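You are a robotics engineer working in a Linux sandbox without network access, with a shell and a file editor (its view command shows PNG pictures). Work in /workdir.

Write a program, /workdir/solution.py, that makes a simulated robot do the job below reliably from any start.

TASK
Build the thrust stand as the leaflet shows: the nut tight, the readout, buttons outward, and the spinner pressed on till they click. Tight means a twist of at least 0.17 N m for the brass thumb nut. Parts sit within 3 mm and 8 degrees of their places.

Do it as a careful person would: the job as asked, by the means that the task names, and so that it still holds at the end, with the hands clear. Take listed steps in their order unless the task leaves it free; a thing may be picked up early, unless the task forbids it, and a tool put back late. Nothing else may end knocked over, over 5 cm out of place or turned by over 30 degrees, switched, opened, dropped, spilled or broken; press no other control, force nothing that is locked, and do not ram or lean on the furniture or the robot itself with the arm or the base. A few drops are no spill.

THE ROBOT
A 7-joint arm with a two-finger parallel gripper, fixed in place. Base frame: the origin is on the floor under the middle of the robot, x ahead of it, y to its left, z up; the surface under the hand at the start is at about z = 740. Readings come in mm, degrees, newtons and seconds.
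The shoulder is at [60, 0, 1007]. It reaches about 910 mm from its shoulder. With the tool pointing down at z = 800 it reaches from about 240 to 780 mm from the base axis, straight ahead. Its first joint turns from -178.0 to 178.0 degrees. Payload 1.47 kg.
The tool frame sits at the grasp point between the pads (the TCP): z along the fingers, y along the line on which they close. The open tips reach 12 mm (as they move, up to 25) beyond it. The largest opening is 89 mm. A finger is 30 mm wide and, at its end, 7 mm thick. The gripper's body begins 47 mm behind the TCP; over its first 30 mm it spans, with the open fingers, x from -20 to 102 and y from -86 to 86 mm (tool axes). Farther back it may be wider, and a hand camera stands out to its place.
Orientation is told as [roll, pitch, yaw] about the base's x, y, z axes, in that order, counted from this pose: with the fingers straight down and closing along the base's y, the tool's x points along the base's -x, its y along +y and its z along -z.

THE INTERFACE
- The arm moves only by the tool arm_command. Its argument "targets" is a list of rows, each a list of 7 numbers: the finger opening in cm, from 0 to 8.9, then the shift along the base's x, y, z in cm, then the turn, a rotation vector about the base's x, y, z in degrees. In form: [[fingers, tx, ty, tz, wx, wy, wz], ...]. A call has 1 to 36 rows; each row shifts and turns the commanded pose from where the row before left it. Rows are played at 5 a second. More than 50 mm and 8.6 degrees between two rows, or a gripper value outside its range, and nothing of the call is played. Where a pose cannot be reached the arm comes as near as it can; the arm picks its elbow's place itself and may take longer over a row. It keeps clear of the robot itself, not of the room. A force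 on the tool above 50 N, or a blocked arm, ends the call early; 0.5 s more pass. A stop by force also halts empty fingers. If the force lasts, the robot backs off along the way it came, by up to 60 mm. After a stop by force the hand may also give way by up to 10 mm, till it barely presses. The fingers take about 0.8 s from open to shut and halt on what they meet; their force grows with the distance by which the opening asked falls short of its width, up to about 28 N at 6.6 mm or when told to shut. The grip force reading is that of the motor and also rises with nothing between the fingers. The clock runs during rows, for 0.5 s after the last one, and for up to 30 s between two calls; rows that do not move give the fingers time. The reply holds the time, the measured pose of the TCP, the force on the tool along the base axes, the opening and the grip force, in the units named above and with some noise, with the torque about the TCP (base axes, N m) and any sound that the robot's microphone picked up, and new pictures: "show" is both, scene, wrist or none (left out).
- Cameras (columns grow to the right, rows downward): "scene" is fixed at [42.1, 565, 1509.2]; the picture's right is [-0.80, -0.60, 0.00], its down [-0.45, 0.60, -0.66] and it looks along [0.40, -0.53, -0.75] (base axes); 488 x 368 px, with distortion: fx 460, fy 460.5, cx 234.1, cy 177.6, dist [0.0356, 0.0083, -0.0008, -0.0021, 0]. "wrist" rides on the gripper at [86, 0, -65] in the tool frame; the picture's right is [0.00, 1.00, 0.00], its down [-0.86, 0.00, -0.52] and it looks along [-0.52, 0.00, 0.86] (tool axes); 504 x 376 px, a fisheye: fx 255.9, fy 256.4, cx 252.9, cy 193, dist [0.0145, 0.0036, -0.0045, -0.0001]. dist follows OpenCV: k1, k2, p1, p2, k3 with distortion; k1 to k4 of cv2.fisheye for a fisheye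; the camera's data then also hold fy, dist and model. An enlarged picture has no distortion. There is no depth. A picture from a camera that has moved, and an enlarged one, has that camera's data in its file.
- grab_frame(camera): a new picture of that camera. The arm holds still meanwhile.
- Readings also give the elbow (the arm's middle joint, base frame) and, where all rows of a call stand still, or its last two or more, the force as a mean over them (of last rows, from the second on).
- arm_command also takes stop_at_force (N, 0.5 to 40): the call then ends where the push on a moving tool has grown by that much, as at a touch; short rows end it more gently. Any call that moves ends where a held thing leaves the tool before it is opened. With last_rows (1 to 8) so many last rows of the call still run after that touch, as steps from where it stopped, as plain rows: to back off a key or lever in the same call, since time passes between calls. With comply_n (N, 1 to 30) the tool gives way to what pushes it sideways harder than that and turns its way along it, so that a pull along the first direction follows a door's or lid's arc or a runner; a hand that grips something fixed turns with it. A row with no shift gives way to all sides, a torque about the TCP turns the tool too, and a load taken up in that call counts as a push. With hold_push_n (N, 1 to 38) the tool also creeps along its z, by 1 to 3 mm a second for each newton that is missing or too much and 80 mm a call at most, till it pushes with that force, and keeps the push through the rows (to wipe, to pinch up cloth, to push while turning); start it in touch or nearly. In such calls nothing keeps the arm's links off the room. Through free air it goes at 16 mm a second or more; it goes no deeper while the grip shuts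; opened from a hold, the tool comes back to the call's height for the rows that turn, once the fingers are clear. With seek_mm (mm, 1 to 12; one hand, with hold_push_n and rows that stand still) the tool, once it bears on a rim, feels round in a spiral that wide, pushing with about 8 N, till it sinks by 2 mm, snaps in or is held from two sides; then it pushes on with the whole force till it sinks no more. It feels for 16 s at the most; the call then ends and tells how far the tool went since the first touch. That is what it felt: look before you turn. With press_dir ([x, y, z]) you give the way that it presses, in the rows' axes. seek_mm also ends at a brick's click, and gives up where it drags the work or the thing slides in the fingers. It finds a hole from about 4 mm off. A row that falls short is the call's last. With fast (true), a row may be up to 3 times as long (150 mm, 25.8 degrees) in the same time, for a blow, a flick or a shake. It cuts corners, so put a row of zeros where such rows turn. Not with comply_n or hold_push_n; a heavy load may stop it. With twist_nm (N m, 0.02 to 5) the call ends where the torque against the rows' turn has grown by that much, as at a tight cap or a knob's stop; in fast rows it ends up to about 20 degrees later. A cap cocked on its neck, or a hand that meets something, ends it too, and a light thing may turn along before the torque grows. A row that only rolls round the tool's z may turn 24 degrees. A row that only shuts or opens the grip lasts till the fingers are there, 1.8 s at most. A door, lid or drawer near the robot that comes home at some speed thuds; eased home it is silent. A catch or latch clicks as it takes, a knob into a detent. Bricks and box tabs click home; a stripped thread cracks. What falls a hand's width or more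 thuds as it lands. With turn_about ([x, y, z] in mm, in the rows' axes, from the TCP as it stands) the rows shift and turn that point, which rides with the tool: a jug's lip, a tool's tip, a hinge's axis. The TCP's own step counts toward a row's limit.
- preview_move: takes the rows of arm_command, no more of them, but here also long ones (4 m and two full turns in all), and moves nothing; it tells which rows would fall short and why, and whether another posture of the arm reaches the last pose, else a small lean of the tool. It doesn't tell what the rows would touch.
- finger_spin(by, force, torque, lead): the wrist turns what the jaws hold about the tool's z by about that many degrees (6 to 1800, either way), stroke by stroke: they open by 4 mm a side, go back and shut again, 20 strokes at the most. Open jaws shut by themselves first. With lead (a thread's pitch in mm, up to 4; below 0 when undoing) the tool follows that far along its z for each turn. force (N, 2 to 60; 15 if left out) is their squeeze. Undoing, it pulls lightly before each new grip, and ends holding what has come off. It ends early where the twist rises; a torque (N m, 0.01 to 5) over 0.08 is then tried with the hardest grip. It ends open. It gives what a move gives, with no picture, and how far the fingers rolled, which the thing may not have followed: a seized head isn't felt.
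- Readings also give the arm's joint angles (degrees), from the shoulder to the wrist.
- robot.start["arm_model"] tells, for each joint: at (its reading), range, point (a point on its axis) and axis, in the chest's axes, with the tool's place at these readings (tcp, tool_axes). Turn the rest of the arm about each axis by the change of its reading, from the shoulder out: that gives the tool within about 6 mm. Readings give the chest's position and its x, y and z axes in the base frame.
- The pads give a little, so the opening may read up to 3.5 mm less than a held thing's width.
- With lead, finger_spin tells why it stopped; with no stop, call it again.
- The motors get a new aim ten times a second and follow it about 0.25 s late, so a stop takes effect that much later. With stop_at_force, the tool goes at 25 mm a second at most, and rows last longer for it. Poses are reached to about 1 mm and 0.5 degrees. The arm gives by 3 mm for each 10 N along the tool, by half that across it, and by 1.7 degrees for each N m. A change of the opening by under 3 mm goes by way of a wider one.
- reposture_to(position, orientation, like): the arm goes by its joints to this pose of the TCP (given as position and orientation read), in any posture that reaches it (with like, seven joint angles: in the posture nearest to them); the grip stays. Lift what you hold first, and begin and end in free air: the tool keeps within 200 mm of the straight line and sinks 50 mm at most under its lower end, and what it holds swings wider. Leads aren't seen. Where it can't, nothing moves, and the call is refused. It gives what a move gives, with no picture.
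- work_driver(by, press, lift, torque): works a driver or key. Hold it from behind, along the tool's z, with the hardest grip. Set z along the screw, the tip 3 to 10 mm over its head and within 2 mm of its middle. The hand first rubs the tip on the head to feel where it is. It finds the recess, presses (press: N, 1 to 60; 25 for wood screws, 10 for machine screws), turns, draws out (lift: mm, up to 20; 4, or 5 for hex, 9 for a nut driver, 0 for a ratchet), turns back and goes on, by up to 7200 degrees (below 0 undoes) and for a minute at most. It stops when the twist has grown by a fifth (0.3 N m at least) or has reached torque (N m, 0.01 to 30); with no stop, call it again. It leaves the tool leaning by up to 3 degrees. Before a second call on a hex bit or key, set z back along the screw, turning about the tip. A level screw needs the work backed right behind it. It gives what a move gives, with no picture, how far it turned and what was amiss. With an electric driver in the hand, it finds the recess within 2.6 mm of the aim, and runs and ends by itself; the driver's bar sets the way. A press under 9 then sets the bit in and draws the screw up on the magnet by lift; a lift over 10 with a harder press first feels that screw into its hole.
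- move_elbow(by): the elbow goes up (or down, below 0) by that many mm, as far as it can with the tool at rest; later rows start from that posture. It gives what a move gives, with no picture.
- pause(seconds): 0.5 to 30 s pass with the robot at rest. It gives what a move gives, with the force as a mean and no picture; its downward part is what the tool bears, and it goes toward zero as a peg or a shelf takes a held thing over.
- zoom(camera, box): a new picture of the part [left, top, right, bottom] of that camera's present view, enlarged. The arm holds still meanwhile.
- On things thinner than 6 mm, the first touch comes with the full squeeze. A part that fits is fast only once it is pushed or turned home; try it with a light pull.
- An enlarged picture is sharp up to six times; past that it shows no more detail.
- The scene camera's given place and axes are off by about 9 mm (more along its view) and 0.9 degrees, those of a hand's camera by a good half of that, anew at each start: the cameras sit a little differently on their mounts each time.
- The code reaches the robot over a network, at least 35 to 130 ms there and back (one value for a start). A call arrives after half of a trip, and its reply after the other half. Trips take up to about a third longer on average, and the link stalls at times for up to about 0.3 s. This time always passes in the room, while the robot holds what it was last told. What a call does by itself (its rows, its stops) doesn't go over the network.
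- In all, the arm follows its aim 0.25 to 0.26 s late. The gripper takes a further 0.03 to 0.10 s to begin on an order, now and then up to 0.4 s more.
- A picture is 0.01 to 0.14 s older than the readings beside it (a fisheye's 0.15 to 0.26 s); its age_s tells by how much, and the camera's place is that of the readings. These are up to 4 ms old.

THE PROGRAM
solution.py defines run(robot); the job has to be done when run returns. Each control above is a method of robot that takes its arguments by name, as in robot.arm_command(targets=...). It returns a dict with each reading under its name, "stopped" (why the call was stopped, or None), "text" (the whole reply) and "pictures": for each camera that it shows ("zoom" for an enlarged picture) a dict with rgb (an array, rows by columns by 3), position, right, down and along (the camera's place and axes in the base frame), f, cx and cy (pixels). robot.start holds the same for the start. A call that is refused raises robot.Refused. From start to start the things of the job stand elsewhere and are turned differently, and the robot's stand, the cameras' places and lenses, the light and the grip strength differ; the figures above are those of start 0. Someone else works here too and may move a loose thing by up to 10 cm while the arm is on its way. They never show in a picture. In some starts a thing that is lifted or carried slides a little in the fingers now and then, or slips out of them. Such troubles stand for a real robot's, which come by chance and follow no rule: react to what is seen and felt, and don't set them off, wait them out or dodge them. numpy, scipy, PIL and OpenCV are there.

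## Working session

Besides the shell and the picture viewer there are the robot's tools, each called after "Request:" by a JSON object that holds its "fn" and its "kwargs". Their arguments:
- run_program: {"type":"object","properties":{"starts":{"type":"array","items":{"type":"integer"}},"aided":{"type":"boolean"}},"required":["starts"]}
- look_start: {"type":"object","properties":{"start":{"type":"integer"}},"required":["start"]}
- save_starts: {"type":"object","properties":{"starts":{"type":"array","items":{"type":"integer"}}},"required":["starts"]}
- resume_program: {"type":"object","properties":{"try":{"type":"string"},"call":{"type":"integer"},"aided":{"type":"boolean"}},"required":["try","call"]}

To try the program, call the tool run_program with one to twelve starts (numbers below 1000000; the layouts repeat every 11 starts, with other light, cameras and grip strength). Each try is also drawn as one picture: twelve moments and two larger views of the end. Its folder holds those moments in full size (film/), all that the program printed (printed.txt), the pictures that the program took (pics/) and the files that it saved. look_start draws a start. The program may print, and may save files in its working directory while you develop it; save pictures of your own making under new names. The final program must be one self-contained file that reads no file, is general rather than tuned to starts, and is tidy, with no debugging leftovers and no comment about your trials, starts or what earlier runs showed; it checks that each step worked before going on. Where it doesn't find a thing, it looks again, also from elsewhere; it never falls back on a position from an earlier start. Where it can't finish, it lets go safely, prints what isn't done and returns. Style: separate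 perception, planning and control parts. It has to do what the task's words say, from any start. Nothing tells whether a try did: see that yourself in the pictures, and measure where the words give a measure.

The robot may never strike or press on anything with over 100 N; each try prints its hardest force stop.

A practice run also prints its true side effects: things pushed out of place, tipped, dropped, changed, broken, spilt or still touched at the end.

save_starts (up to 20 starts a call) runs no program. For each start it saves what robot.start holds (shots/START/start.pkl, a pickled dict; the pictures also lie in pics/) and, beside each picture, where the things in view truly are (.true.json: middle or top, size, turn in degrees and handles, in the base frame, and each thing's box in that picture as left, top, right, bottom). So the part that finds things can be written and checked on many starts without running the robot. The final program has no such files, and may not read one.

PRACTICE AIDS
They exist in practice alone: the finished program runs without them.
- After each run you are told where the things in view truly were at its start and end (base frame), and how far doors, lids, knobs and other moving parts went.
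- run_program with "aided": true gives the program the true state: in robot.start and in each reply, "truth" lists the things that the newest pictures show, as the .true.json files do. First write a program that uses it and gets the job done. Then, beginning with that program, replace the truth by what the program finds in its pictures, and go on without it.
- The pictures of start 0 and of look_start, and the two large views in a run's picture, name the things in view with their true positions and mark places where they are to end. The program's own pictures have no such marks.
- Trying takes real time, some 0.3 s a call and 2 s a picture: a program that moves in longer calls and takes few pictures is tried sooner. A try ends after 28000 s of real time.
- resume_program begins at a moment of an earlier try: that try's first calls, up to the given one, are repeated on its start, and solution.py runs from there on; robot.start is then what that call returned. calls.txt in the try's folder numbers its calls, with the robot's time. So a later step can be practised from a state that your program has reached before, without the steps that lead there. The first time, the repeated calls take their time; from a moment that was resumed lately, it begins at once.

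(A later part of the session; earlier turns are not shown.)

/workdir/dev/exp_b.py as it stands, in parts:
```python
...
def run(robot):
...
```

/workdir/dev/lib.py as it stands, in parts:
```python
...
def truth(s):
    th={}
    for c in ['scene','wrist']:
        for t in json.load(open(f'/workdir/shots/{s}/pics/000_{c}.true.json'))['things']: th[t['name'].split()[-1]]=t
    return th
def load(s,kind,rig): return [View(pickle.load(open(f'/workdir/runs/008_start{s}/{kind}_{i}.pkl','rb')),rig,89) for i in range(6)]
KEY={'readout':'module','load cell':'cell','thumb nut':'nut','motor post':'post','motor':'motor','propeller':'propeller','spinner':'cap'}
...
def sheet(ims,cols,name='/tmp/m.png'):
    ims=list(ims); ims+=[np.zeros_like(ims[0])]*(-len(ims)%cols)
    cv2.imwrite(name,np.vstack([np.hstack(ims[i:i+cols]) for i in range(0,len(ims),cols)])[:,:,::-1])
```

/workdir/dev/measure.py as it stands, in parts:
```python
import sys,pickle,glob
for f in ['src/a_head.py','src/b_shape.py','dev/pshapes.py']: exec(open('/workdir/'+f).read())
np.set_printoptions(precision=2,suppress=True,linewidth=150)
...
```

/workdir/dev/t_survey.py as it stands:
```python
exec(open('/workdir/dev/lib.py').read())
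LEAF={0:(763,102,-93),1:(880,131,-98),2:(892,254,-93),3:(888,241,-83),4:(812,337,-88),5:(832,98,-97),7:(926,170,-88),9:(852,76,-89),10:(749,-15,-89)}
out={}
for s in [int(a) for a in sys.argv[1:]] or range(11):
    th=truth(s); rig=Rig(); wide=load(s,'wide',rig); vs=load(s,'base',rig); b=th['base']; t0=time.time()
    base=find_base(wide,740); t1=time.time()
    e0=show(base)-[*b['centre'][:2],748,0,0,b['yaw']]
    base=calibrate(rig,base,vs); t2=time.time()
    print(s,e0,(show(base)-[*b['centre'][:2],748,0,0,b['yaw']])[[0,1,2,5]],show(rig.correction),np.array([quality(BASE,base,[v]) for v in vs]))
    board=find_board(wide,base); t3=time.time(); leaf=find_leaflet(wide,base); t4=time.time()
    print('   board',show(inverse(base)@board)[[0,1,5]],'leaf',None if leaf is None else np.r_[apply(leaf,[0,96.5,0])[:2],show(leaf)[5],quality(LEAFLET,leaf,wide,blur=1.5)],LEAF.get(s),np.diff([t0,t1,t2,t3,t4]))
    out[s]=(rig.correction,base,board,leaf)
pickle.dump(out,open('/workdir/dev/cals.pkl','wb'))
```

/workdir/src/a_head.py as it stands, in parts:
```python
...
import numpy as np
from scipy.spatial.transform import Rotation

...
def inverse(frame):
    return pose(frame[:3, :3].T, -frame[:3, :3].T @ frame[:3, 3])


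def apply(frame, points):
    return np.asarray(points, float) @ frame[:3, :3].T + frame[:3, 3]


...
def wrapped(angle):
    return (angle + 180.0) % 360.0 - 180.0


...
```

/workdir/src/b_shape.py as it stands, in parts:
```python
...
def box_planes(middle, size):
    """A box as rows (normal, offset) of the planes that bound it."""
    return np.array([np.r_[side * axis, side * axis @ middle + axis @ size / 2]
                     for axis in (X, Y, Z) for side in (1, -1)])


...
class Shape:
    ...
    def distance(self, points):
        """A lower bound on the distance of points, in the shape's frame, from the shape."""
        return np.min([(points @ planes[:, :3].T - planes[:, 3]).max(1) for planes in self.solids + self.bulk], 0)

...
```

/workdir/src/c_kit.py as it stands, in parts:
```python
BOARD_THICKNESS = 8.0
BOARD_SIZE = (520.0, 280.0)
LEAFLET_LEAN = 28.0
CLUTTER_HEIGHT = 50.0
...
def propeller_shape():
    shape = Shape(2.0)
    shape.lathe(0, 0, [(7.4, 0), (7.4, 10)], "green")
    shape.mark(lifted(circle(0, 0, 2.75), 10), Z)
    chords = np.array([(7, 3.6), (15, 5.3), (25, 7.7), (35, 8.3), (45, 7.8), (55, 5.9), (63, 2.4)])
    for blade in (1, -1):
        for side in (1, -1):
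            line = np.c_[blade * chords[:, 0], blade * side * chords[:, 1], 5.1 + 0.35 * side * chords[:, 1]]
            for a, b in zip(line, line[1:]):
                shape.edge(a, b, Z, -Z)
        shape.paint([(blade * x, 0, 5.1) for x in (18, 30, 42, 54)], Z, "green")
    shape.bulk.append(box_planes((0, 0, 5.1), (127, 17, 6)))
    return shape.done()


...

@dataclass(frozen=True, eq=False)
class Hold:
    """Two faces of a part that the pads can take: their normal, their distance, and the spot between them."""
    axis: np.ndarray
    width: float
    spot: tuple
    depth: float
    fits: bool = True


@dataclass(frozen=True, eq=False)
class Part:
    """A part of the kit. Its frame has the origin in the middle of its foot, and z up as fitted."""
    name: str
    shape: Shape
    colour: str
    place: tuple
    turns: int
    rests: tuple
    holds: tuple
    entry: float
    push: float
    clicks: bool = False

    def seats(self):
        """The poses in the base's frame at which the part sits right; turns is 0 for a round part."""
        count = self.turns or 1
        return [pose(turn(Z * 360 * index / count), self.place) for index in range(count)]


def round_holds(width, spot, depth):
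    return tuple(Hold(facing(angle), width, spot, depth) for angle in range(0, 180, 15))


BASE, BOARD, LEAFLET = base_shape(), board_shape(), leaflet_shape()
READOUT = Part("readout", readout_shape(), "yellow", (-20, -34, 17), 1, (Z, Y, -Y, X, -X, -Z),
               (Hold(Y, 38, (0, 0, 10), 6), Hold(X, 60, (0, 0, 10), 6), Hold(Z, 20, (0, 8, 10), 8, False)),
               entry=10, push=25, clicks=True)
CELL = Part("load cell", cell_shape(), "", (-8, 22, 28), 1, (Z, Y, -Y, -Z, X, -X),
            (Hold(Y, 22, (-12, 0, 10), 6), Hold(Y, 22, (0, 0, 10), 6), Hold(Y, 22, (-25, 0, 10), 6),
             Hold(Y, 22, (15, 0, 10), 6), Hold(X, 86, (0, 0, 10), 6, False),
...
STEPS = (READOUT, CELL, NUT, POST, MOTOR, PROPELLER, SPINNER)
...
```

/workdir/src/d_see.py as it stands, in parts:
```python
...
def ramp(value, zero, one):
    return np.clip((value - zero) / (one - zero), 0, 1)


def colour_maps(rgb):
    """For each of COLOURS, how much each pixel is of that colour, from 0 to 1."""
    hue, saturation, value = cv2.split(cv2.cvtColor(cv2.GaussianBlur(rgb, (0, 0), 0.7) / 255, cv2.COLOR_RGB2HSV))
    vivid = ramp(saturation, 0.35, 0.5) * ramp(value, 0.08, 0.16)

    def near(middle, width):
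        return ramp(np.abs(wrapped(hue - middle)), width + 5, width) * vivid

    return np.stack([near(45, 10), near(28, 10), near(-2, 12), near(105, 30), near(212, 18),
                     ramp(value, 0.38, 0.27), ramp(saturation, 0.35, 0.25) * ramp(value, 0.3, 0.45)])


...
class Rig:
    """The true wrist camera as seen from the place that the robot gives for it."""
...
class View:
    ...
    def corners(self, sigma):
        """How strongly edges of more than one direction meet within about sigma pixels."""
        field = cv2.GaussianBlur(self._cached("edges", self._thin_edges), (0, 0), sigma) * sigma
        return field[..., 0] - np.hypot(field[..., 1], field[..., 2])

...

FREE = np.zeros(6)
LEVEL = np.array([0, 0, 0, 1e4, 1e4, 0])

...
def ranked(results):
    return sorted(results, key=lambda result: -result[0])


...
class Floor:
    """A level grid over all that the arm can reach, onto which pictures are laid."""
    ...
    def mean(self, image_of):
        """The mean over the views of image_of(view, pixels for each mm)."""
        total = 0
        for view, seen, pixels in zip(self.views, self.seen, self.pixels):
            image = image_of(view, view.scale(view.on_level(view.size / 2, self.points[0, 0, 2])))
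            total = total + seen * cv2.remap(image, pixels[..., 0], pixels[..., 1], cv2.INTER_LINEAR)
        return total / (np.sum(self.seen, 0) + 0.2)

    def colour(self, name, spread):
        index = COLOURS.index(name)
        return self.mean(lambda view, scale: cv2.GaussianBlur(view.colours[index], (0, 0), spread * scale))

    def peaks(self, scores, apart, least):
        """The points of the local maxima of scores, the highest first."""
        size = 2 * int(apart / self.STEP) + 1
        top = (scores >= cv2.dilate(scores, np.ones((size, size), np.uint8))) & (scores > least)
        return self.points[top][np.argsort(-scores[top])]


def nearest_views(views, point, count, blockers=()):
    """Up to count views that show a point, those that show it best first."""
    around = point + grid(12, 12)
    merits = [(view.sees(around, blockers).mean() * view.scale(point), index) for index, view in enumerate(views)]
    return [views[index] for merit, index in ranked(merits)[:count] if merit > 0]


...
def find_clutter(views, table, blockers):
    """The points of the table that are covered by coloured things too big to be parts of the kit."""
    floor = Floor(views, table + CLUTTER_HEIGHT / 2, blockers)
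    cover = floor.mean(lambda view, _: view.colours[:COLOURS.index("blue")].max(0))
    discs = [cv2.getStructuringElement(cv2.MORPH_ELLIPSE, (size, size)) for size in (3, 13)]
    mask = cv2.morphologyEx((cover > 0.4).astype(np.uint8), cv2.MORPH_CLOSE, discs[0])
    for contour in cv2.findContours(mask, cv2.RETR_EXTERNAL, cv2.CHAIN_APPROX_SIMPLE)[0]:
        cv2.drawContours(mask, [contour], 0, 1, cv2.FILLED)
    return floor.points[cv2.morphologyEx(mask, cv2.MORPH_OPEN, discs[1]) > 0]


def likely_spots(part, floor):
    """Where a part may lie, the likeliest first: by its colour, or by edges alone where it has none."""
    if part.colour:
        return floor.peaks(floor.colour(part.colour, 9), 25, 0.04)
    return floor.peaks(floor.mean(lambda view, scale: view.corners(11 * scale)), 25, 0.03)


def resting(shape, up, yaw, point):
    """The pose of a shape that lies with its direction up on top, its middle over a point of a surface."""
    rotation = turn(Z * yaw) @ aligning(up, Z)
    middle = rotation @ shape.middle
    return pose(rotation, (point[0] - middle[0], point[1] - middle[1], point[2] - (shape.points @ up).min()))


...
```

View /tmp/m.png

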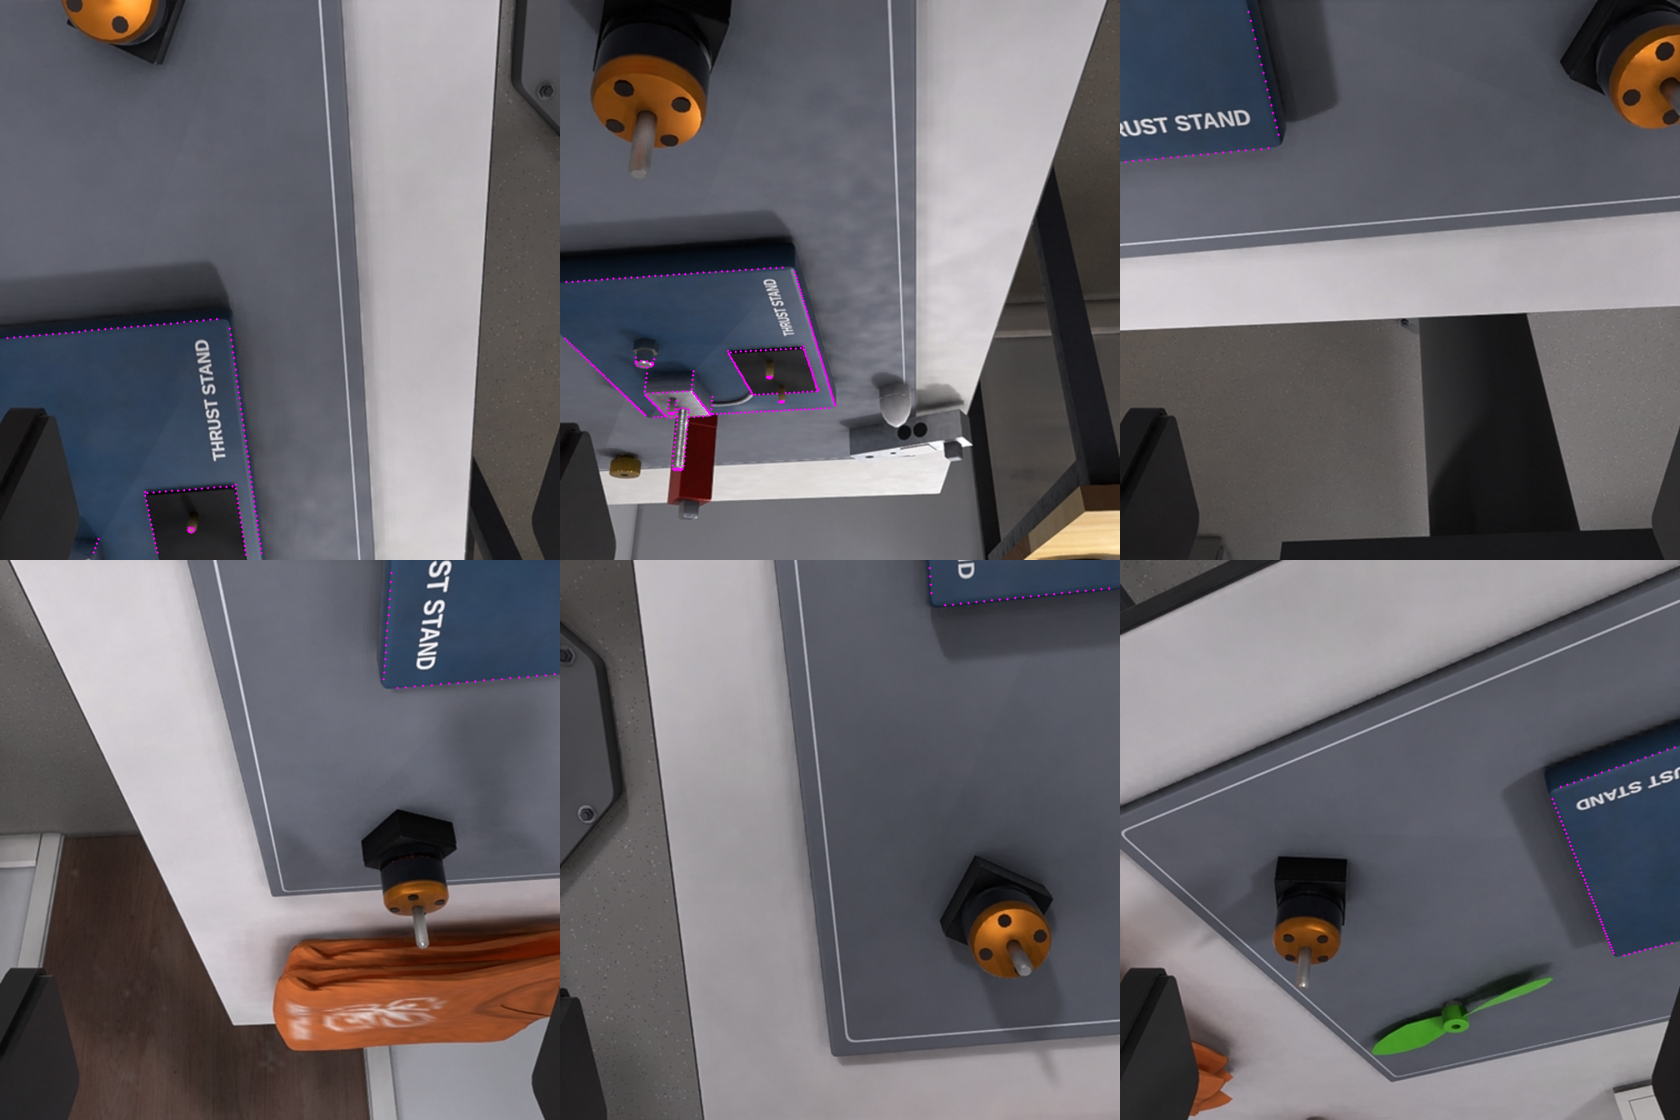

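```bash
cd /workdir; python3 - <<'E'
s=open('src/d_see.py').read()
s=s.replace('''    vivid = ramp(saturation, 0.35, 0.5) * ramp(value, 0.08, 0.16)

    def near(middle, width):
        return ramp(np.abs(wrapped(hue - middle)), width + 5, width) * vivid

    return np.stack([near(45, 10), near(28, 10), near(-2, 12), near(105, 30), near(212, 18),
                     ramp(value, 0.38, 0.27), ramp(saturation, 0.35, 0.25) * ramp(value, 0.3, 0.45)])''','''
    def near(middle, width, paleness=0.35):
        vivid = ramp(saturation, paleness, 1.4 * paleness) * ramp(value, 0.08, 0.16)
        return ramp(np.abs(wrapped(hue - middle)), width + 5, width) * vivid

    return np.stack([near(45, 10), near(28, 10), near(-2, 12), near(105, 30), near(212, 18, 0.23),
                     ramp(value, 0.33, 0.23), ramp(saturation, 0.35, 0.25) * ramp(value, 0.3, 0.45)])''')
open('src/d_see.py','w').write(s)
E
python3 dev/t_survey.py | cut -c1-200
cat > dev/t_spots.py <<'E'
exec(open('/workdir/dev/lib.py').read())
cal=pickle.load(open('/workdir/dev/cals.pkl','rb'))
ims=[]
for s in [int(a) for a in sys.argv[1:]] or range(11):
    th=truth(s); corr,base,board,leaf=cal[s]; rig=Rig(corr); wide=load(s,'wide',rig)
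    bl=[(BASE,base)]+([(LEAFLET,leaf)] if leaf is not None else [])
    t0=time.time(); cl=find_clutter(wide,740,bl); floor=Floor(wide,758,bl)
    from scipy.spatial import cKDTree
    tree=cKDTree(cl[:,:2]); line=f'{s} '
    for part in STEPS:
        sp=likely_spots(part,floor)
        sp=sp[(tree.query(sp[:,:2])[0]>15)&(BASE.distance(apply(inverse(base),sp))>0)]
        if KEY[part.name] not in th: line+=f'| {KEY[part.name]} ? '; continue
        d=np.linalg.norm(sp[:,:2]-th[KEY[part.name]]['centre'][:2],axis=1)
        k=np.flatnonzero(d<(35 if part.shape.radius>30 else 18))
        line+=f'| {KEY[part.name]} {k[0] if len(k) else None}/{len(sp)} {d.min():.0f} '
    print(line,round(time.time()-t0,1))
    im=np.dstack([floor.mean(lambda v,sc:v.rgb[...,k].copy()) for k in range(3)]).astype(np.uint8)
    c=floor.mean(lambda view, scale: view.corners(11 * scale))
    im2=np.dstack([np.clip(c*900,0,255)]*3).astype(np.uint8)
    ij=((cl[:,:2]-[100,-900])/5).astype(int); im2[ij[:,0],ij[:,1],0]=200
    ims.append(cv2.resize(np.vstack([im[20:180,60:340],im2[20:180,60:340]]),None,fx=1.6,fy=1.6))
sheet(ims,4)
E
python3 dev/t_spots.py
```

```text
0 [-3.46 -3.14  9.43  0.    0.   -0.58] [ 1.12 -0.05 -0.02 -0.54] [3.34 1.14 7.68 0.01 0.05 0.19] [0.71 0.68 0.7  0.7  0.75 0.7 ]
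   board [ 0.67 29.53  0.12] leaf [765.28 100.97 -93.26   0.67] (763, 102, -93) [5.95 1.93 2.3  2.72]
1 [-6.31  2.29  2.02 -0.    0.   -0.96] [-1.76  0.84  0.25 -0.01] [-1.09 -0.87  2.21 -0.67  0.2  -0.77] [0.68 0.67 0.68 0.69 0.58 0.68]
   board [-0.21 29.29 -0.05] leaf [881.19 132.58 -98.19   0.79] (880, 131, -98) [8.85 1.75 1.98 2.75]
2 [-2.04 -7.69 -0.58  0.    0.    1.05] [0.39 0.97 0.11 0.41] [ 4.01  3.14 -9.55  0.27  0.83  0.38] [0.6  0.65 0.54 0.61 0.47 0.6 ]
   board [ 0.22 30.04  0.03] leaf [895.25 253.28 -92.85   0.76] (892, 254, -93) [9.39 1.63 2.31 2.79]
3 [ 0.15  2.88 -1.49 -0.    0.   -0.03] [ 0.18  1.14 -0.2  -0.05] [-1.47  3.09 -1.18  0.26 -0.08 -0.04] [0.65 0.63 0.51 0.59 0.49 0.64]
   board [ 0.21 29.85  0.04] leaf [890.04 241.58 -82.07   0.74] (888, 241, -83) [8.89 1.53 2.12 2.57]
4 [  5.16  -1.25 -11.76  -0.     0.    -1.13] [-0.37 -0.53 -0.13 -0.21] [ 0.06 -3.16 -8.93  0.09 -0.09 -0.71] [0.63 0.54 0.63 0.67 0.6  0.64]
   board [-0.41 29.71 -0.09] leaf [815.14 337.83 -87.98   0.76] (812, 337, -88) [9.02 1.62 1.96 2.51]
5 [-2.05 -0.11 -6.81 -0.   -0.   -0.31] [-0.62  0.45  0.15 -0.26] [ -0.32   5.65 -11.51   0.42   0.3    0.28] [0.71 0.65 0.69 0.7  0.73 0.69]
   board [-0.73 29.92  0.01] leaf [833.62  98.02 -96.58   0.78] (832, 98, -97) [10.02  1.83  2.11  2.97]
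6 [ 4.57  4.26 -1.1   0.   -0.   -0.2 ] [-1.15  1.27  0.38  0.01] [-5.79  1.78 -6.27  0.69  0.24 -0.43] [0.55 0.57 0.31 0.31 0.17 0.32]
   board [-0.22 29.83 -0.14] leaf [991.6  331.7  -83.18   0.66] None [8.55 1.22 2.14 2.26]
7 [ 0.76  1.1  -0.22 -0.    0.    0.62] [ 0.53  0.1   0.57 -0.09] [  0.55   1.63 -11.08   0.29  -0.18   0.4 ] [0.5  0.61 0.46 0.5  0.27 0.56]
   board [ 0.06 29.37  0.11] leaf [929.36 169.22 -87.51   0.49] (926, 170, -88) [6.57 1.54 2.22 2.9 ]
8 [ 3.1  -0.3  -4.99  0.   -0.    0.33] [-1.3  -0.29 -1.36 -0.1 ] [-1.96  1.59 -0.3   0.56  0.08  0.49] [0.27 0.55 0.4  0.1  0.56 0.28]
   board [-0.15 29.58  0.04] leaf [793.56  82.36 -82.     0.48] None [6.07 1.44 2.25 2.95]
9 [ 1.54  2.36 -0.51  0.    0.   -0.2 ] [-0.16 -0.12 -0.53 -0.2 ] [-3.02 -4.61  2.25 -0.54 -0.02 -0.04] [0.63 0.6  0.51 0.5  0.49 0.57]
   board [ 0.08 29.81 -0.04] leaf [855.87  76.54 -89.48   0.72] (852, 76, -89) [10.51  1.7   2.2   3.2 ]
10 [-0.9   2.52 -0.82 -0.    0.   -0.27] [-0.28  0.94 -1.3  -0.07] [ 0.86  0.94  0.72 -0.08 -0.24 -0.1 ] [0.54 0.6  0.62 0.32 0.62 0.47]
   board [-0.26 29.57  0.06] leaf [751.25 -14.45 -89.09   0.76] (749, -15, -89) [6.48 1.54 2.06 2.63]
0 | module 0/5 16 | cell 2/49 30 | nut 1/5 3 | post 0/1 5 | motor 2/7 6 | propeller 0/2 31 | cap 10/49 5  2.5
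1 | module 0/5 25 | cell 3/56 32 | nut 1/5 7 | post 0/4 8 | motor 1/9 10 | propeller 0/2 33 | cap 4/56 5  2.6
2 | module 0/5 13 | cell 2/56 26 | nut 1/5 2 | post 0/1 1 | motor 3/8 7 | propeller 0/2 28 | cap 10/56 7  2.1
3 | module 0/5 20 | cell None/59 36 | nut 1/5 3 | post 0/2 7 | motor 2/8 9 | propeller 0/2 29 | cap 8/59 7  2.0
4 | module 0/5 12 | cell 2/65 33 | nut 1/5 1 | post 0/1 2 | motor 1/7 4 | propeller 0/2 35 | cap 15/65 1  1.9
5 | module 0/5 23 | cell 14/68 34 | nut 1/5 1 | post 0/1 2 | motor 2/9 7 | propeller 0/2 33 | cap 11/68 1  2.2
6 | module 0/4 9 | cell 1/68 25 | nut 1/4 4 | post 0/1 9 | motor 0/5 5 | propeller 0/2 29 | cap 4/68 1  2.5
7 | module 0/5 24 | cell 4/58 32 | nut 1/5 3 | post 0/1 5 | motor 0/5 9 | propeller None/2 36 | cap 9/58 8  2.2
8 | module 0/5 17 | cell None/47 43 | nut 1/5 2 | post 0/1 1 | motor 0/6 7 | propeller 0/2 30 | cap 13/47 3  2.1
9 | module 0/5 23 | cell None/45 38 | nut 1/5 1 | post 0/1 3 | motor 0/8 7 | propeller 0/2 30 | cap 9/45 9  2.2
10 | module 0/5 24 | cell 4/51 19 | nut 1/5 1 | post 0/1 6 | motor 2/7 5 | propeller 0/2 25 | cap 7/51 7  2.2
```

View /tmp/m.png

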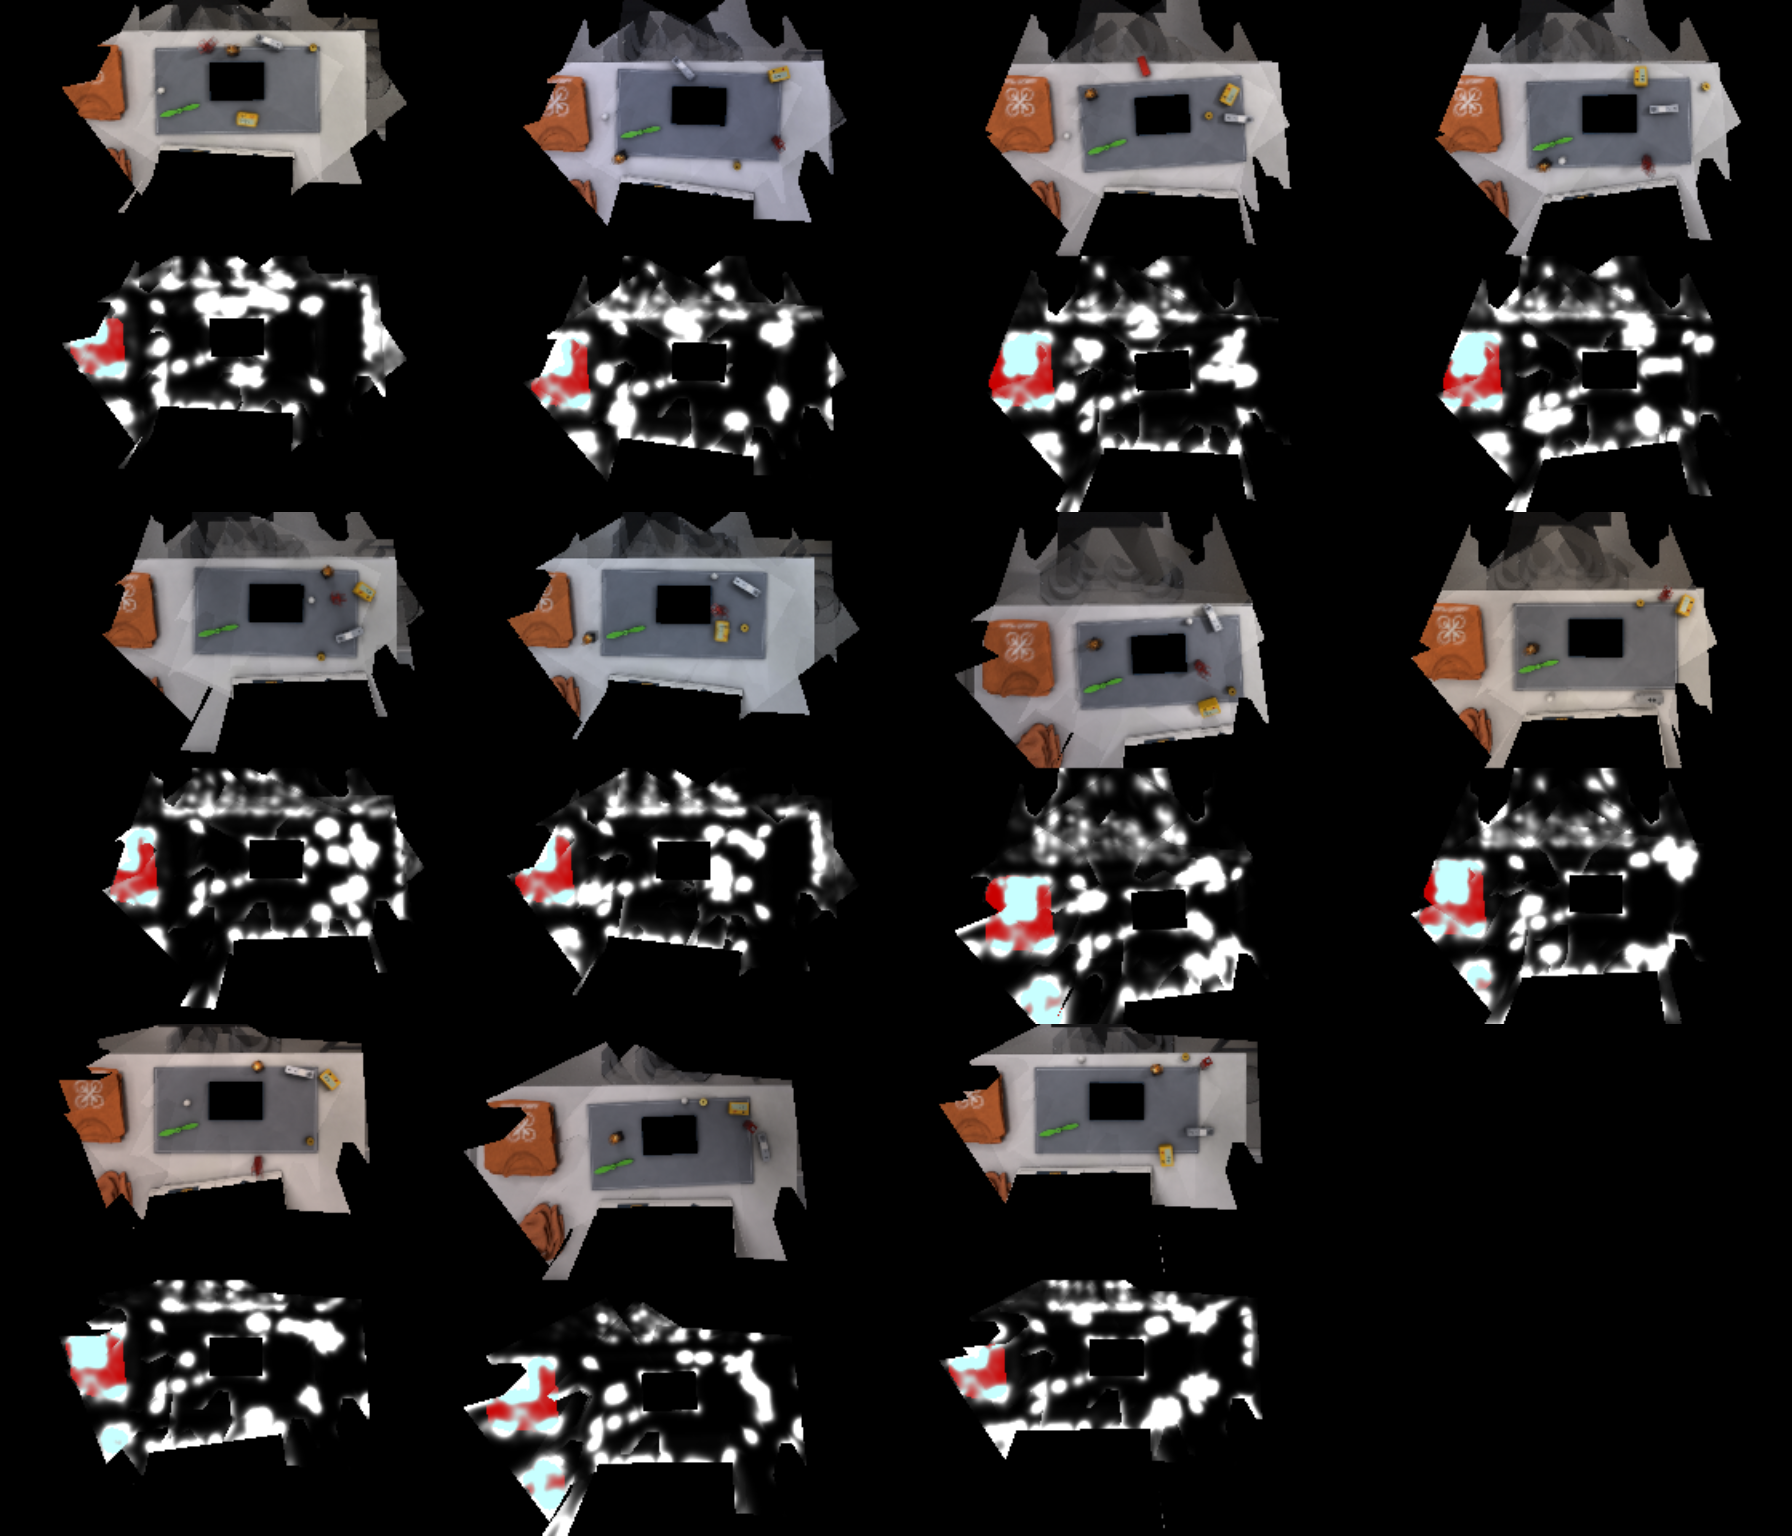

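```bash
cd /workdir; python3 - <<'E'
s=open('src/d_see.py').read()
a=s.index('def likely_spots'); b=s.index('def resting(')
s=s[:a]+'''def likely_spots(part, floor):
    """Where a part may lie, the likeliest first: by its colour, or by edges alone where it has none."""
    spread = 0.5 * part.shape.radius
    if part.colour:
        scores = floor.colour(part.colour, spread)
    else:
        scores = floor.mean(lambda view, scale: np.sqrt(np.abs(view.corners(max(spread * 0.7, 9) * scale))))
    return floor.peaks(scores, 20, 0.03)


'''+s[b:]
s+='''@dataclass
class Scene:
    """What is known of the work place; places holds the poses of the parts that have been seen."""
    base: np.ndarray
    board: np.ndarray = None
    leaflet: np.ndarray = None
    clutter: cKDTree = None
    places: dict = field(default_factory=dict)

    @property
    def table(self):
        return self.base[2, 3] - BOARD_THICKNESS

    def things(self, skip=None):
        """The (shape, pose) of all that stands on the board or the table."""
        things = [(BASE, self.base)] + [(part.shape, frame) for part, frame in self.places.items() if part is not skip]
        return things + [(LEAFLET, self.leaflet)] * (self.leaflet is not None)

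    def levels(self, point, radius):
        """The heights of the surfaces within radius of a point."""
        levels, covered = [], False
        for shape, frame, top in ((BASE, self.base, BASE_THICKNESS), (BOARD, self.board, 0.0)):
            outside = np.max(np.abs(apply(inverse(frame), point) - shape.middle)[:2] - (shape.high - shape.middle)[:2])
            if outside < radius and not covered:
                levels.append(self.base[2, 3] + top)
            covered |= outside < -radius
        return levels + [self.table] * (not covered)

    def distance(self, points, skip=None, within=40.0):
        """How far points are from everything but the part skip; exact only up to within."""
        distance = np.minimum(points[:, 2] - self.table, within)
        for shape, frame in self.things(skip) + [(BOARD, self.board)] * (self.board is not None):
            local = apply(inverse(frame), points)
            near = (np.maximum(shape.low - local, local - shape.high) < within).all(1)
            if near.any():
                distance[near] = np.minimum(distance[near], shape.distance(local[near]))
        low = points[:, 2] < self.table + CLUTTER_HEIGHT + within
        if self.clutter is not None and low.any():
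            aside = self.clutter.query(points[low, :2], distance_upper_bound=within)[0]
            distance[low] = np.minimum(distance[low], np.maximum(aside, points[low, 2] - self.table - CLUTTER_HEIGHT))
        return distance

    def is_taken(self, point, skip):
        """Whether a known thing other than the part skip stands at a point."""
        if self.clutter is not None and self.clutter.query(point[:2])[0] < 10:
            return True
        return any(shape.distance(apply(inverse(frame), [point - 8 * Z]))[0] < 6
                   for shape, frame in self.things(skip)[1:])


def sight_part(part, floor, scene, tried=()):
    """The (agreement, rough pose) of the best match for a part in wide views, away from the points tried."""
    blockers = scene.things(part)
    spots = [spot for spot in likely_spots(part, floor)
             if not scene.is_taken(spot, part) and all(np.linalg.norm((spot - point)[:2]) > 25 for point in tried)]
    results = [(0.0, None)]
    for rests in (part.rests[:1], part.rests[1:]):
        for spot in spots[:3 if part.colour else 8]:
            views = nearest_views(floor.views, spot, 3, blockers)
            reach = 10 + 0.25 * part.shape.radius
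            results += rough_poses(part, spot, scene.levels(spot, part.shape.radius), views, reach, blockers, rests)[:1]
            if results[-1][0] > SURE:
                return results[-1]
    return ranked(results)[0]


'''
s=s.replace("FREE = np.zeros(6)\n","SURE = 0.55\nFREE = np.zeros(6)\n")
s=s.replace("    return floor.points[cv2.morphologyEx(mask, cv2.MORPH_OPEN, discs[1]) > 0]","    points = floor.points[cv2.morphologyEx(mask, cv2.MORPH_OPEN, discs[1]) > 0]\n    return cKDTree(points[:, :2]) if len(points) else None")
open('src/d_see.py','w').write(s)
s=open('src/c_kit.py').read()
s=s.replace("BOARD_THICKNESS = 8.0\n","BASE_THICKNESS = 15.2\nBOARD_THICKNESS = 8.0\n")
s=s.replace("    shape.bulk.append(box_planes((0, 0, 5.1), (127, 17, 6)))\n","    shape.bulk.append(box_planes((0, 0, 5.1), (127, 17, 6)))\n")
open('src/c_kit.py','w').write(s)
s=open('src/a_head.py').read()
s=s.replace("from scipy.spatial.transform","from scipy.spatial import cKDTree\nfrom scipy.spatial.transform")
open('src/a_head.py','w').write(s)
E
cat > dev/t_spots.py <<'E'
exec(open('/workdir/dev/lib.py').read())
cal=pickle.load(open('/workdir/dev/cals.pkl','rb'))
SURE=2
for s in [int(a) for a in sys.argv[1:]] or range(11):
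    th=truth(s); corr,base,board,leaf=cal[s]; rig=Rig(corr); wide=load(s,'wide',rig)
    scene=Scene(base,board,leaf); t0=time.time()
    scene.clutter=find_clutter(wide,scene.table,scene.things()); floor=Floor(wide,scene.table+20,scene.things())
    line=f'{s} '
    for part in sorted(STEPS,key=lambda p:(not p.colour,-p.shape.radius)):
        log=[]
        orig=rough_poses
        def spy(*a):
            r=orig(*a); log.extend(r[:1]); return r
        rough_poses=spy
        q,T=sight_part(part,floor,scene); rough_poses=orig
        scene.places[part]=T; c=np.array(th[KEY[part.name]]['centre'])
        d=np.linalg.norm(apply(T,part.shape.middle)-c)
        wrong=max([0]+[q2 for q2,T2 in log if np.linalg.norm(apply(T2,part.shape.middle)-c)>25])
        line+=f'| {KEY[part.name][:4]} {q:.2f}({wrong:.2f}) {d:.0f} {"" if T[2,2]>.9 else "LY"}'
    print(line,round(time.time()-t0,1),flush=True)
E
python3 dev/t_spots.py 0 1 2 3 4 5 > /tmp/a.txt & python3 dev/t_spots.py 6 7 8 9 10 > /tmp/b.txt; wait; cat /tmp/a.txt /tmp/b.txt
```

```text
Still running in the background as job /tmp/bash_jobs.1000/ade6408d23fc (pid 2206).
```

```bash
cat /tmp/a.txt /tmp/b.txt; top -bn1 | head -12
```

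```text
0 | prop 0.49(0.00) 5 | post 0.63(0.21) 1 | modu 0.60(0.26) 0 LY| moto 0.51(0.28) 1 | nut 0.54(0.00) 1 | cell 0.50(0.38) 6 | cap 0.79(0.41) 1  155.2
1 | prop 0.53(0.00) 5 | post 0.52(0.24) 9 | modu 0.36(0.23) 24 LY| moto 0.46(0.24) 2 | nut 0.65(0.00) 2 | cell 0.53(0.36) 8 LY| cap 0.54(0.41) 1  133.7
2 | prop 0.60(0.00) 4 | post 0.69(0.28) 1 LY| modu 0.58(0.20) 2 | moto 0.54(0.21) 2 | nut 0.68(0.00) 1 | cell 0.51(0.51) 255 LY| cap 0.67(0.40) 4  113.6
3 | prop 0.56(0.00) 5 | post 0.50(0.24) 10 | modu 0.57(0.20) 3 | moto 0.15(0.15) 317 LY| nut 0.45(0.12) 1 | cell 0.50(0.50) 248 LY| cap 0.68(0.46) 2  107.5
6 | prop 0.61(0.00) 6 | post 0.50(0.22) 4 | modu 0.59(0.18) 6 LY| moto 0.41(0.16) 3 | nut 0.53(0.00) 6 | cell 0.53(0.43) 8 LY| cap 0.65(0.42) 4  119.7
7 | prop 0.47(0.00) 4 | post 0.65(0.34) 1 | modu 0.67(0.31) 5 LY| moto 0.39(0.19) 2 | nut 0.68(0.00) 1 | cell 0.44(0.44) 62 LY| cap 0.56(0.39) 2  155.9
8 | prop 0.53(0.00) 5 | post 0.63(0.29) 3 | modu 0.60(0.24) 8 LY| moto 0.50(0.27) 3 | nut 0.62(0.00) 1 | cell 0.49(0.49) 324 LY| cap 0.73(0.47) 2  136.4
9 | prop 0.63(0.00) 5 | post 0.44(0.21) 2 | modu 0.49(0.32) 15 LY| moto 0.40(0.40) 2 | nut 0.68(0.00) 1 | cell 0.48(0.48) 153 | cap 0.70(0.40) 1  99.2
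top - 19:42:54 up  1:34,  0 users,  load average: 2.30, 1.99, 1.21
Tasks: 75 total, 3 running, 72 sleep, 0 d-sleep, 0 stopped, 0 zombie
%Cpu(s): 79.6 us,  2.0 sy,  0.0 ni,  0.0 id,  0.0 wa,  0.0 hi,  0.0 si, 18.4 st 
MiB Mem :   3987.3 total,   3136.9 free,    902.2 used,    144.3 buff/cache     
MiB Swap:      0.0 total,      0.0 free,      0.0 used.   3085.1 avail Mem 

  PID USER      PR  NI    VIRT    RES    SHR S  %CPU  %MEM     TIME+ COMMAND
 2210 agent     20   0  797008 340272  49504 R  95.1   8.3   6:35.23 python3.13
 2211 agent     20   0  807816 351196  49620 R  66.6   8.6   6:21.94 python3.13
    1 root      10 -10   67592  12912   9636 S   0.0   0.3   0:29.30 process_a+
    2 root      20   0       0      0      0 S   0.0   0.0   0:00.00 kthreadd
    3 root      20   0       0      0      0 S   0.0   0.0   0:00.00 pool_work+
```

```bash
kill -- -$(cat /tmp/bash_jobs.1000/ade6408d23fc/pid); cd /workdir; cat > /tmp/prof.py <<'E'
exec(open('/workdir/dev/lib.py').read())
import cProfile,pstats
cal=pickle.load(open('/workdir/dev/cals.pkl','rb'))
s=2
th=truth(s); corr,base,board,leaf=cal[s]; rig=Rig(corr); wide=load(s,'wide',rig)
scene=Scene(base,board,leaf)
floor=Floor(wide,scene.table+20,scene.things())
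c=np.array(th['cell']['centre']); views=nearest_views(wide,c,3)
def f():
    for i in range(2): r=rough_poses(CELL,c,[748,740],views,20,scene.things(),CELL.rests[:2])
f()
cProfile.run('f()','/tmp/p.out'); pstats.Stats('/tmp/p.out').sort_stats('tottime').print_stats(12)
E
python3 /tmp/prof.py | tail -22
```

```text
Mon Dec 21 19:43:27 2026    /tmp/p.out

         343608 function calls in 6.287 seconds

   Ordered by: internal time
   List reduced from 119 to 12 due to restriction <12>

   ncalls  tottime  percall  cumtime  percall filename:lineno(function)
      946    1.071    0.001    2.603    0.003 <string>:162(_pixels_of)
     1728    0.823    0.000    1.085    0.001 <string>:27(behind)
    31402    0.745    0.000    0.745    0.000 {method 'reduce' of 'numpy.ufunc' objects}
     8866    0.688    0.000    0.699    0.000 <string>:49(apply)
     3106    0.637    0.000    1.424    0.000 <string>:68(project)
      144    0.447    0.003    6.107    0.042 <string>:131(agreement)
      864    0.160    0.000    1.208    0.001 <string>:21(unhidden)
      432    0.137    0.000    0.615    0.001 <string>:145(outline)
     4402    0.090    0.000    0.202    0.000 <string>:45(inverse)
```

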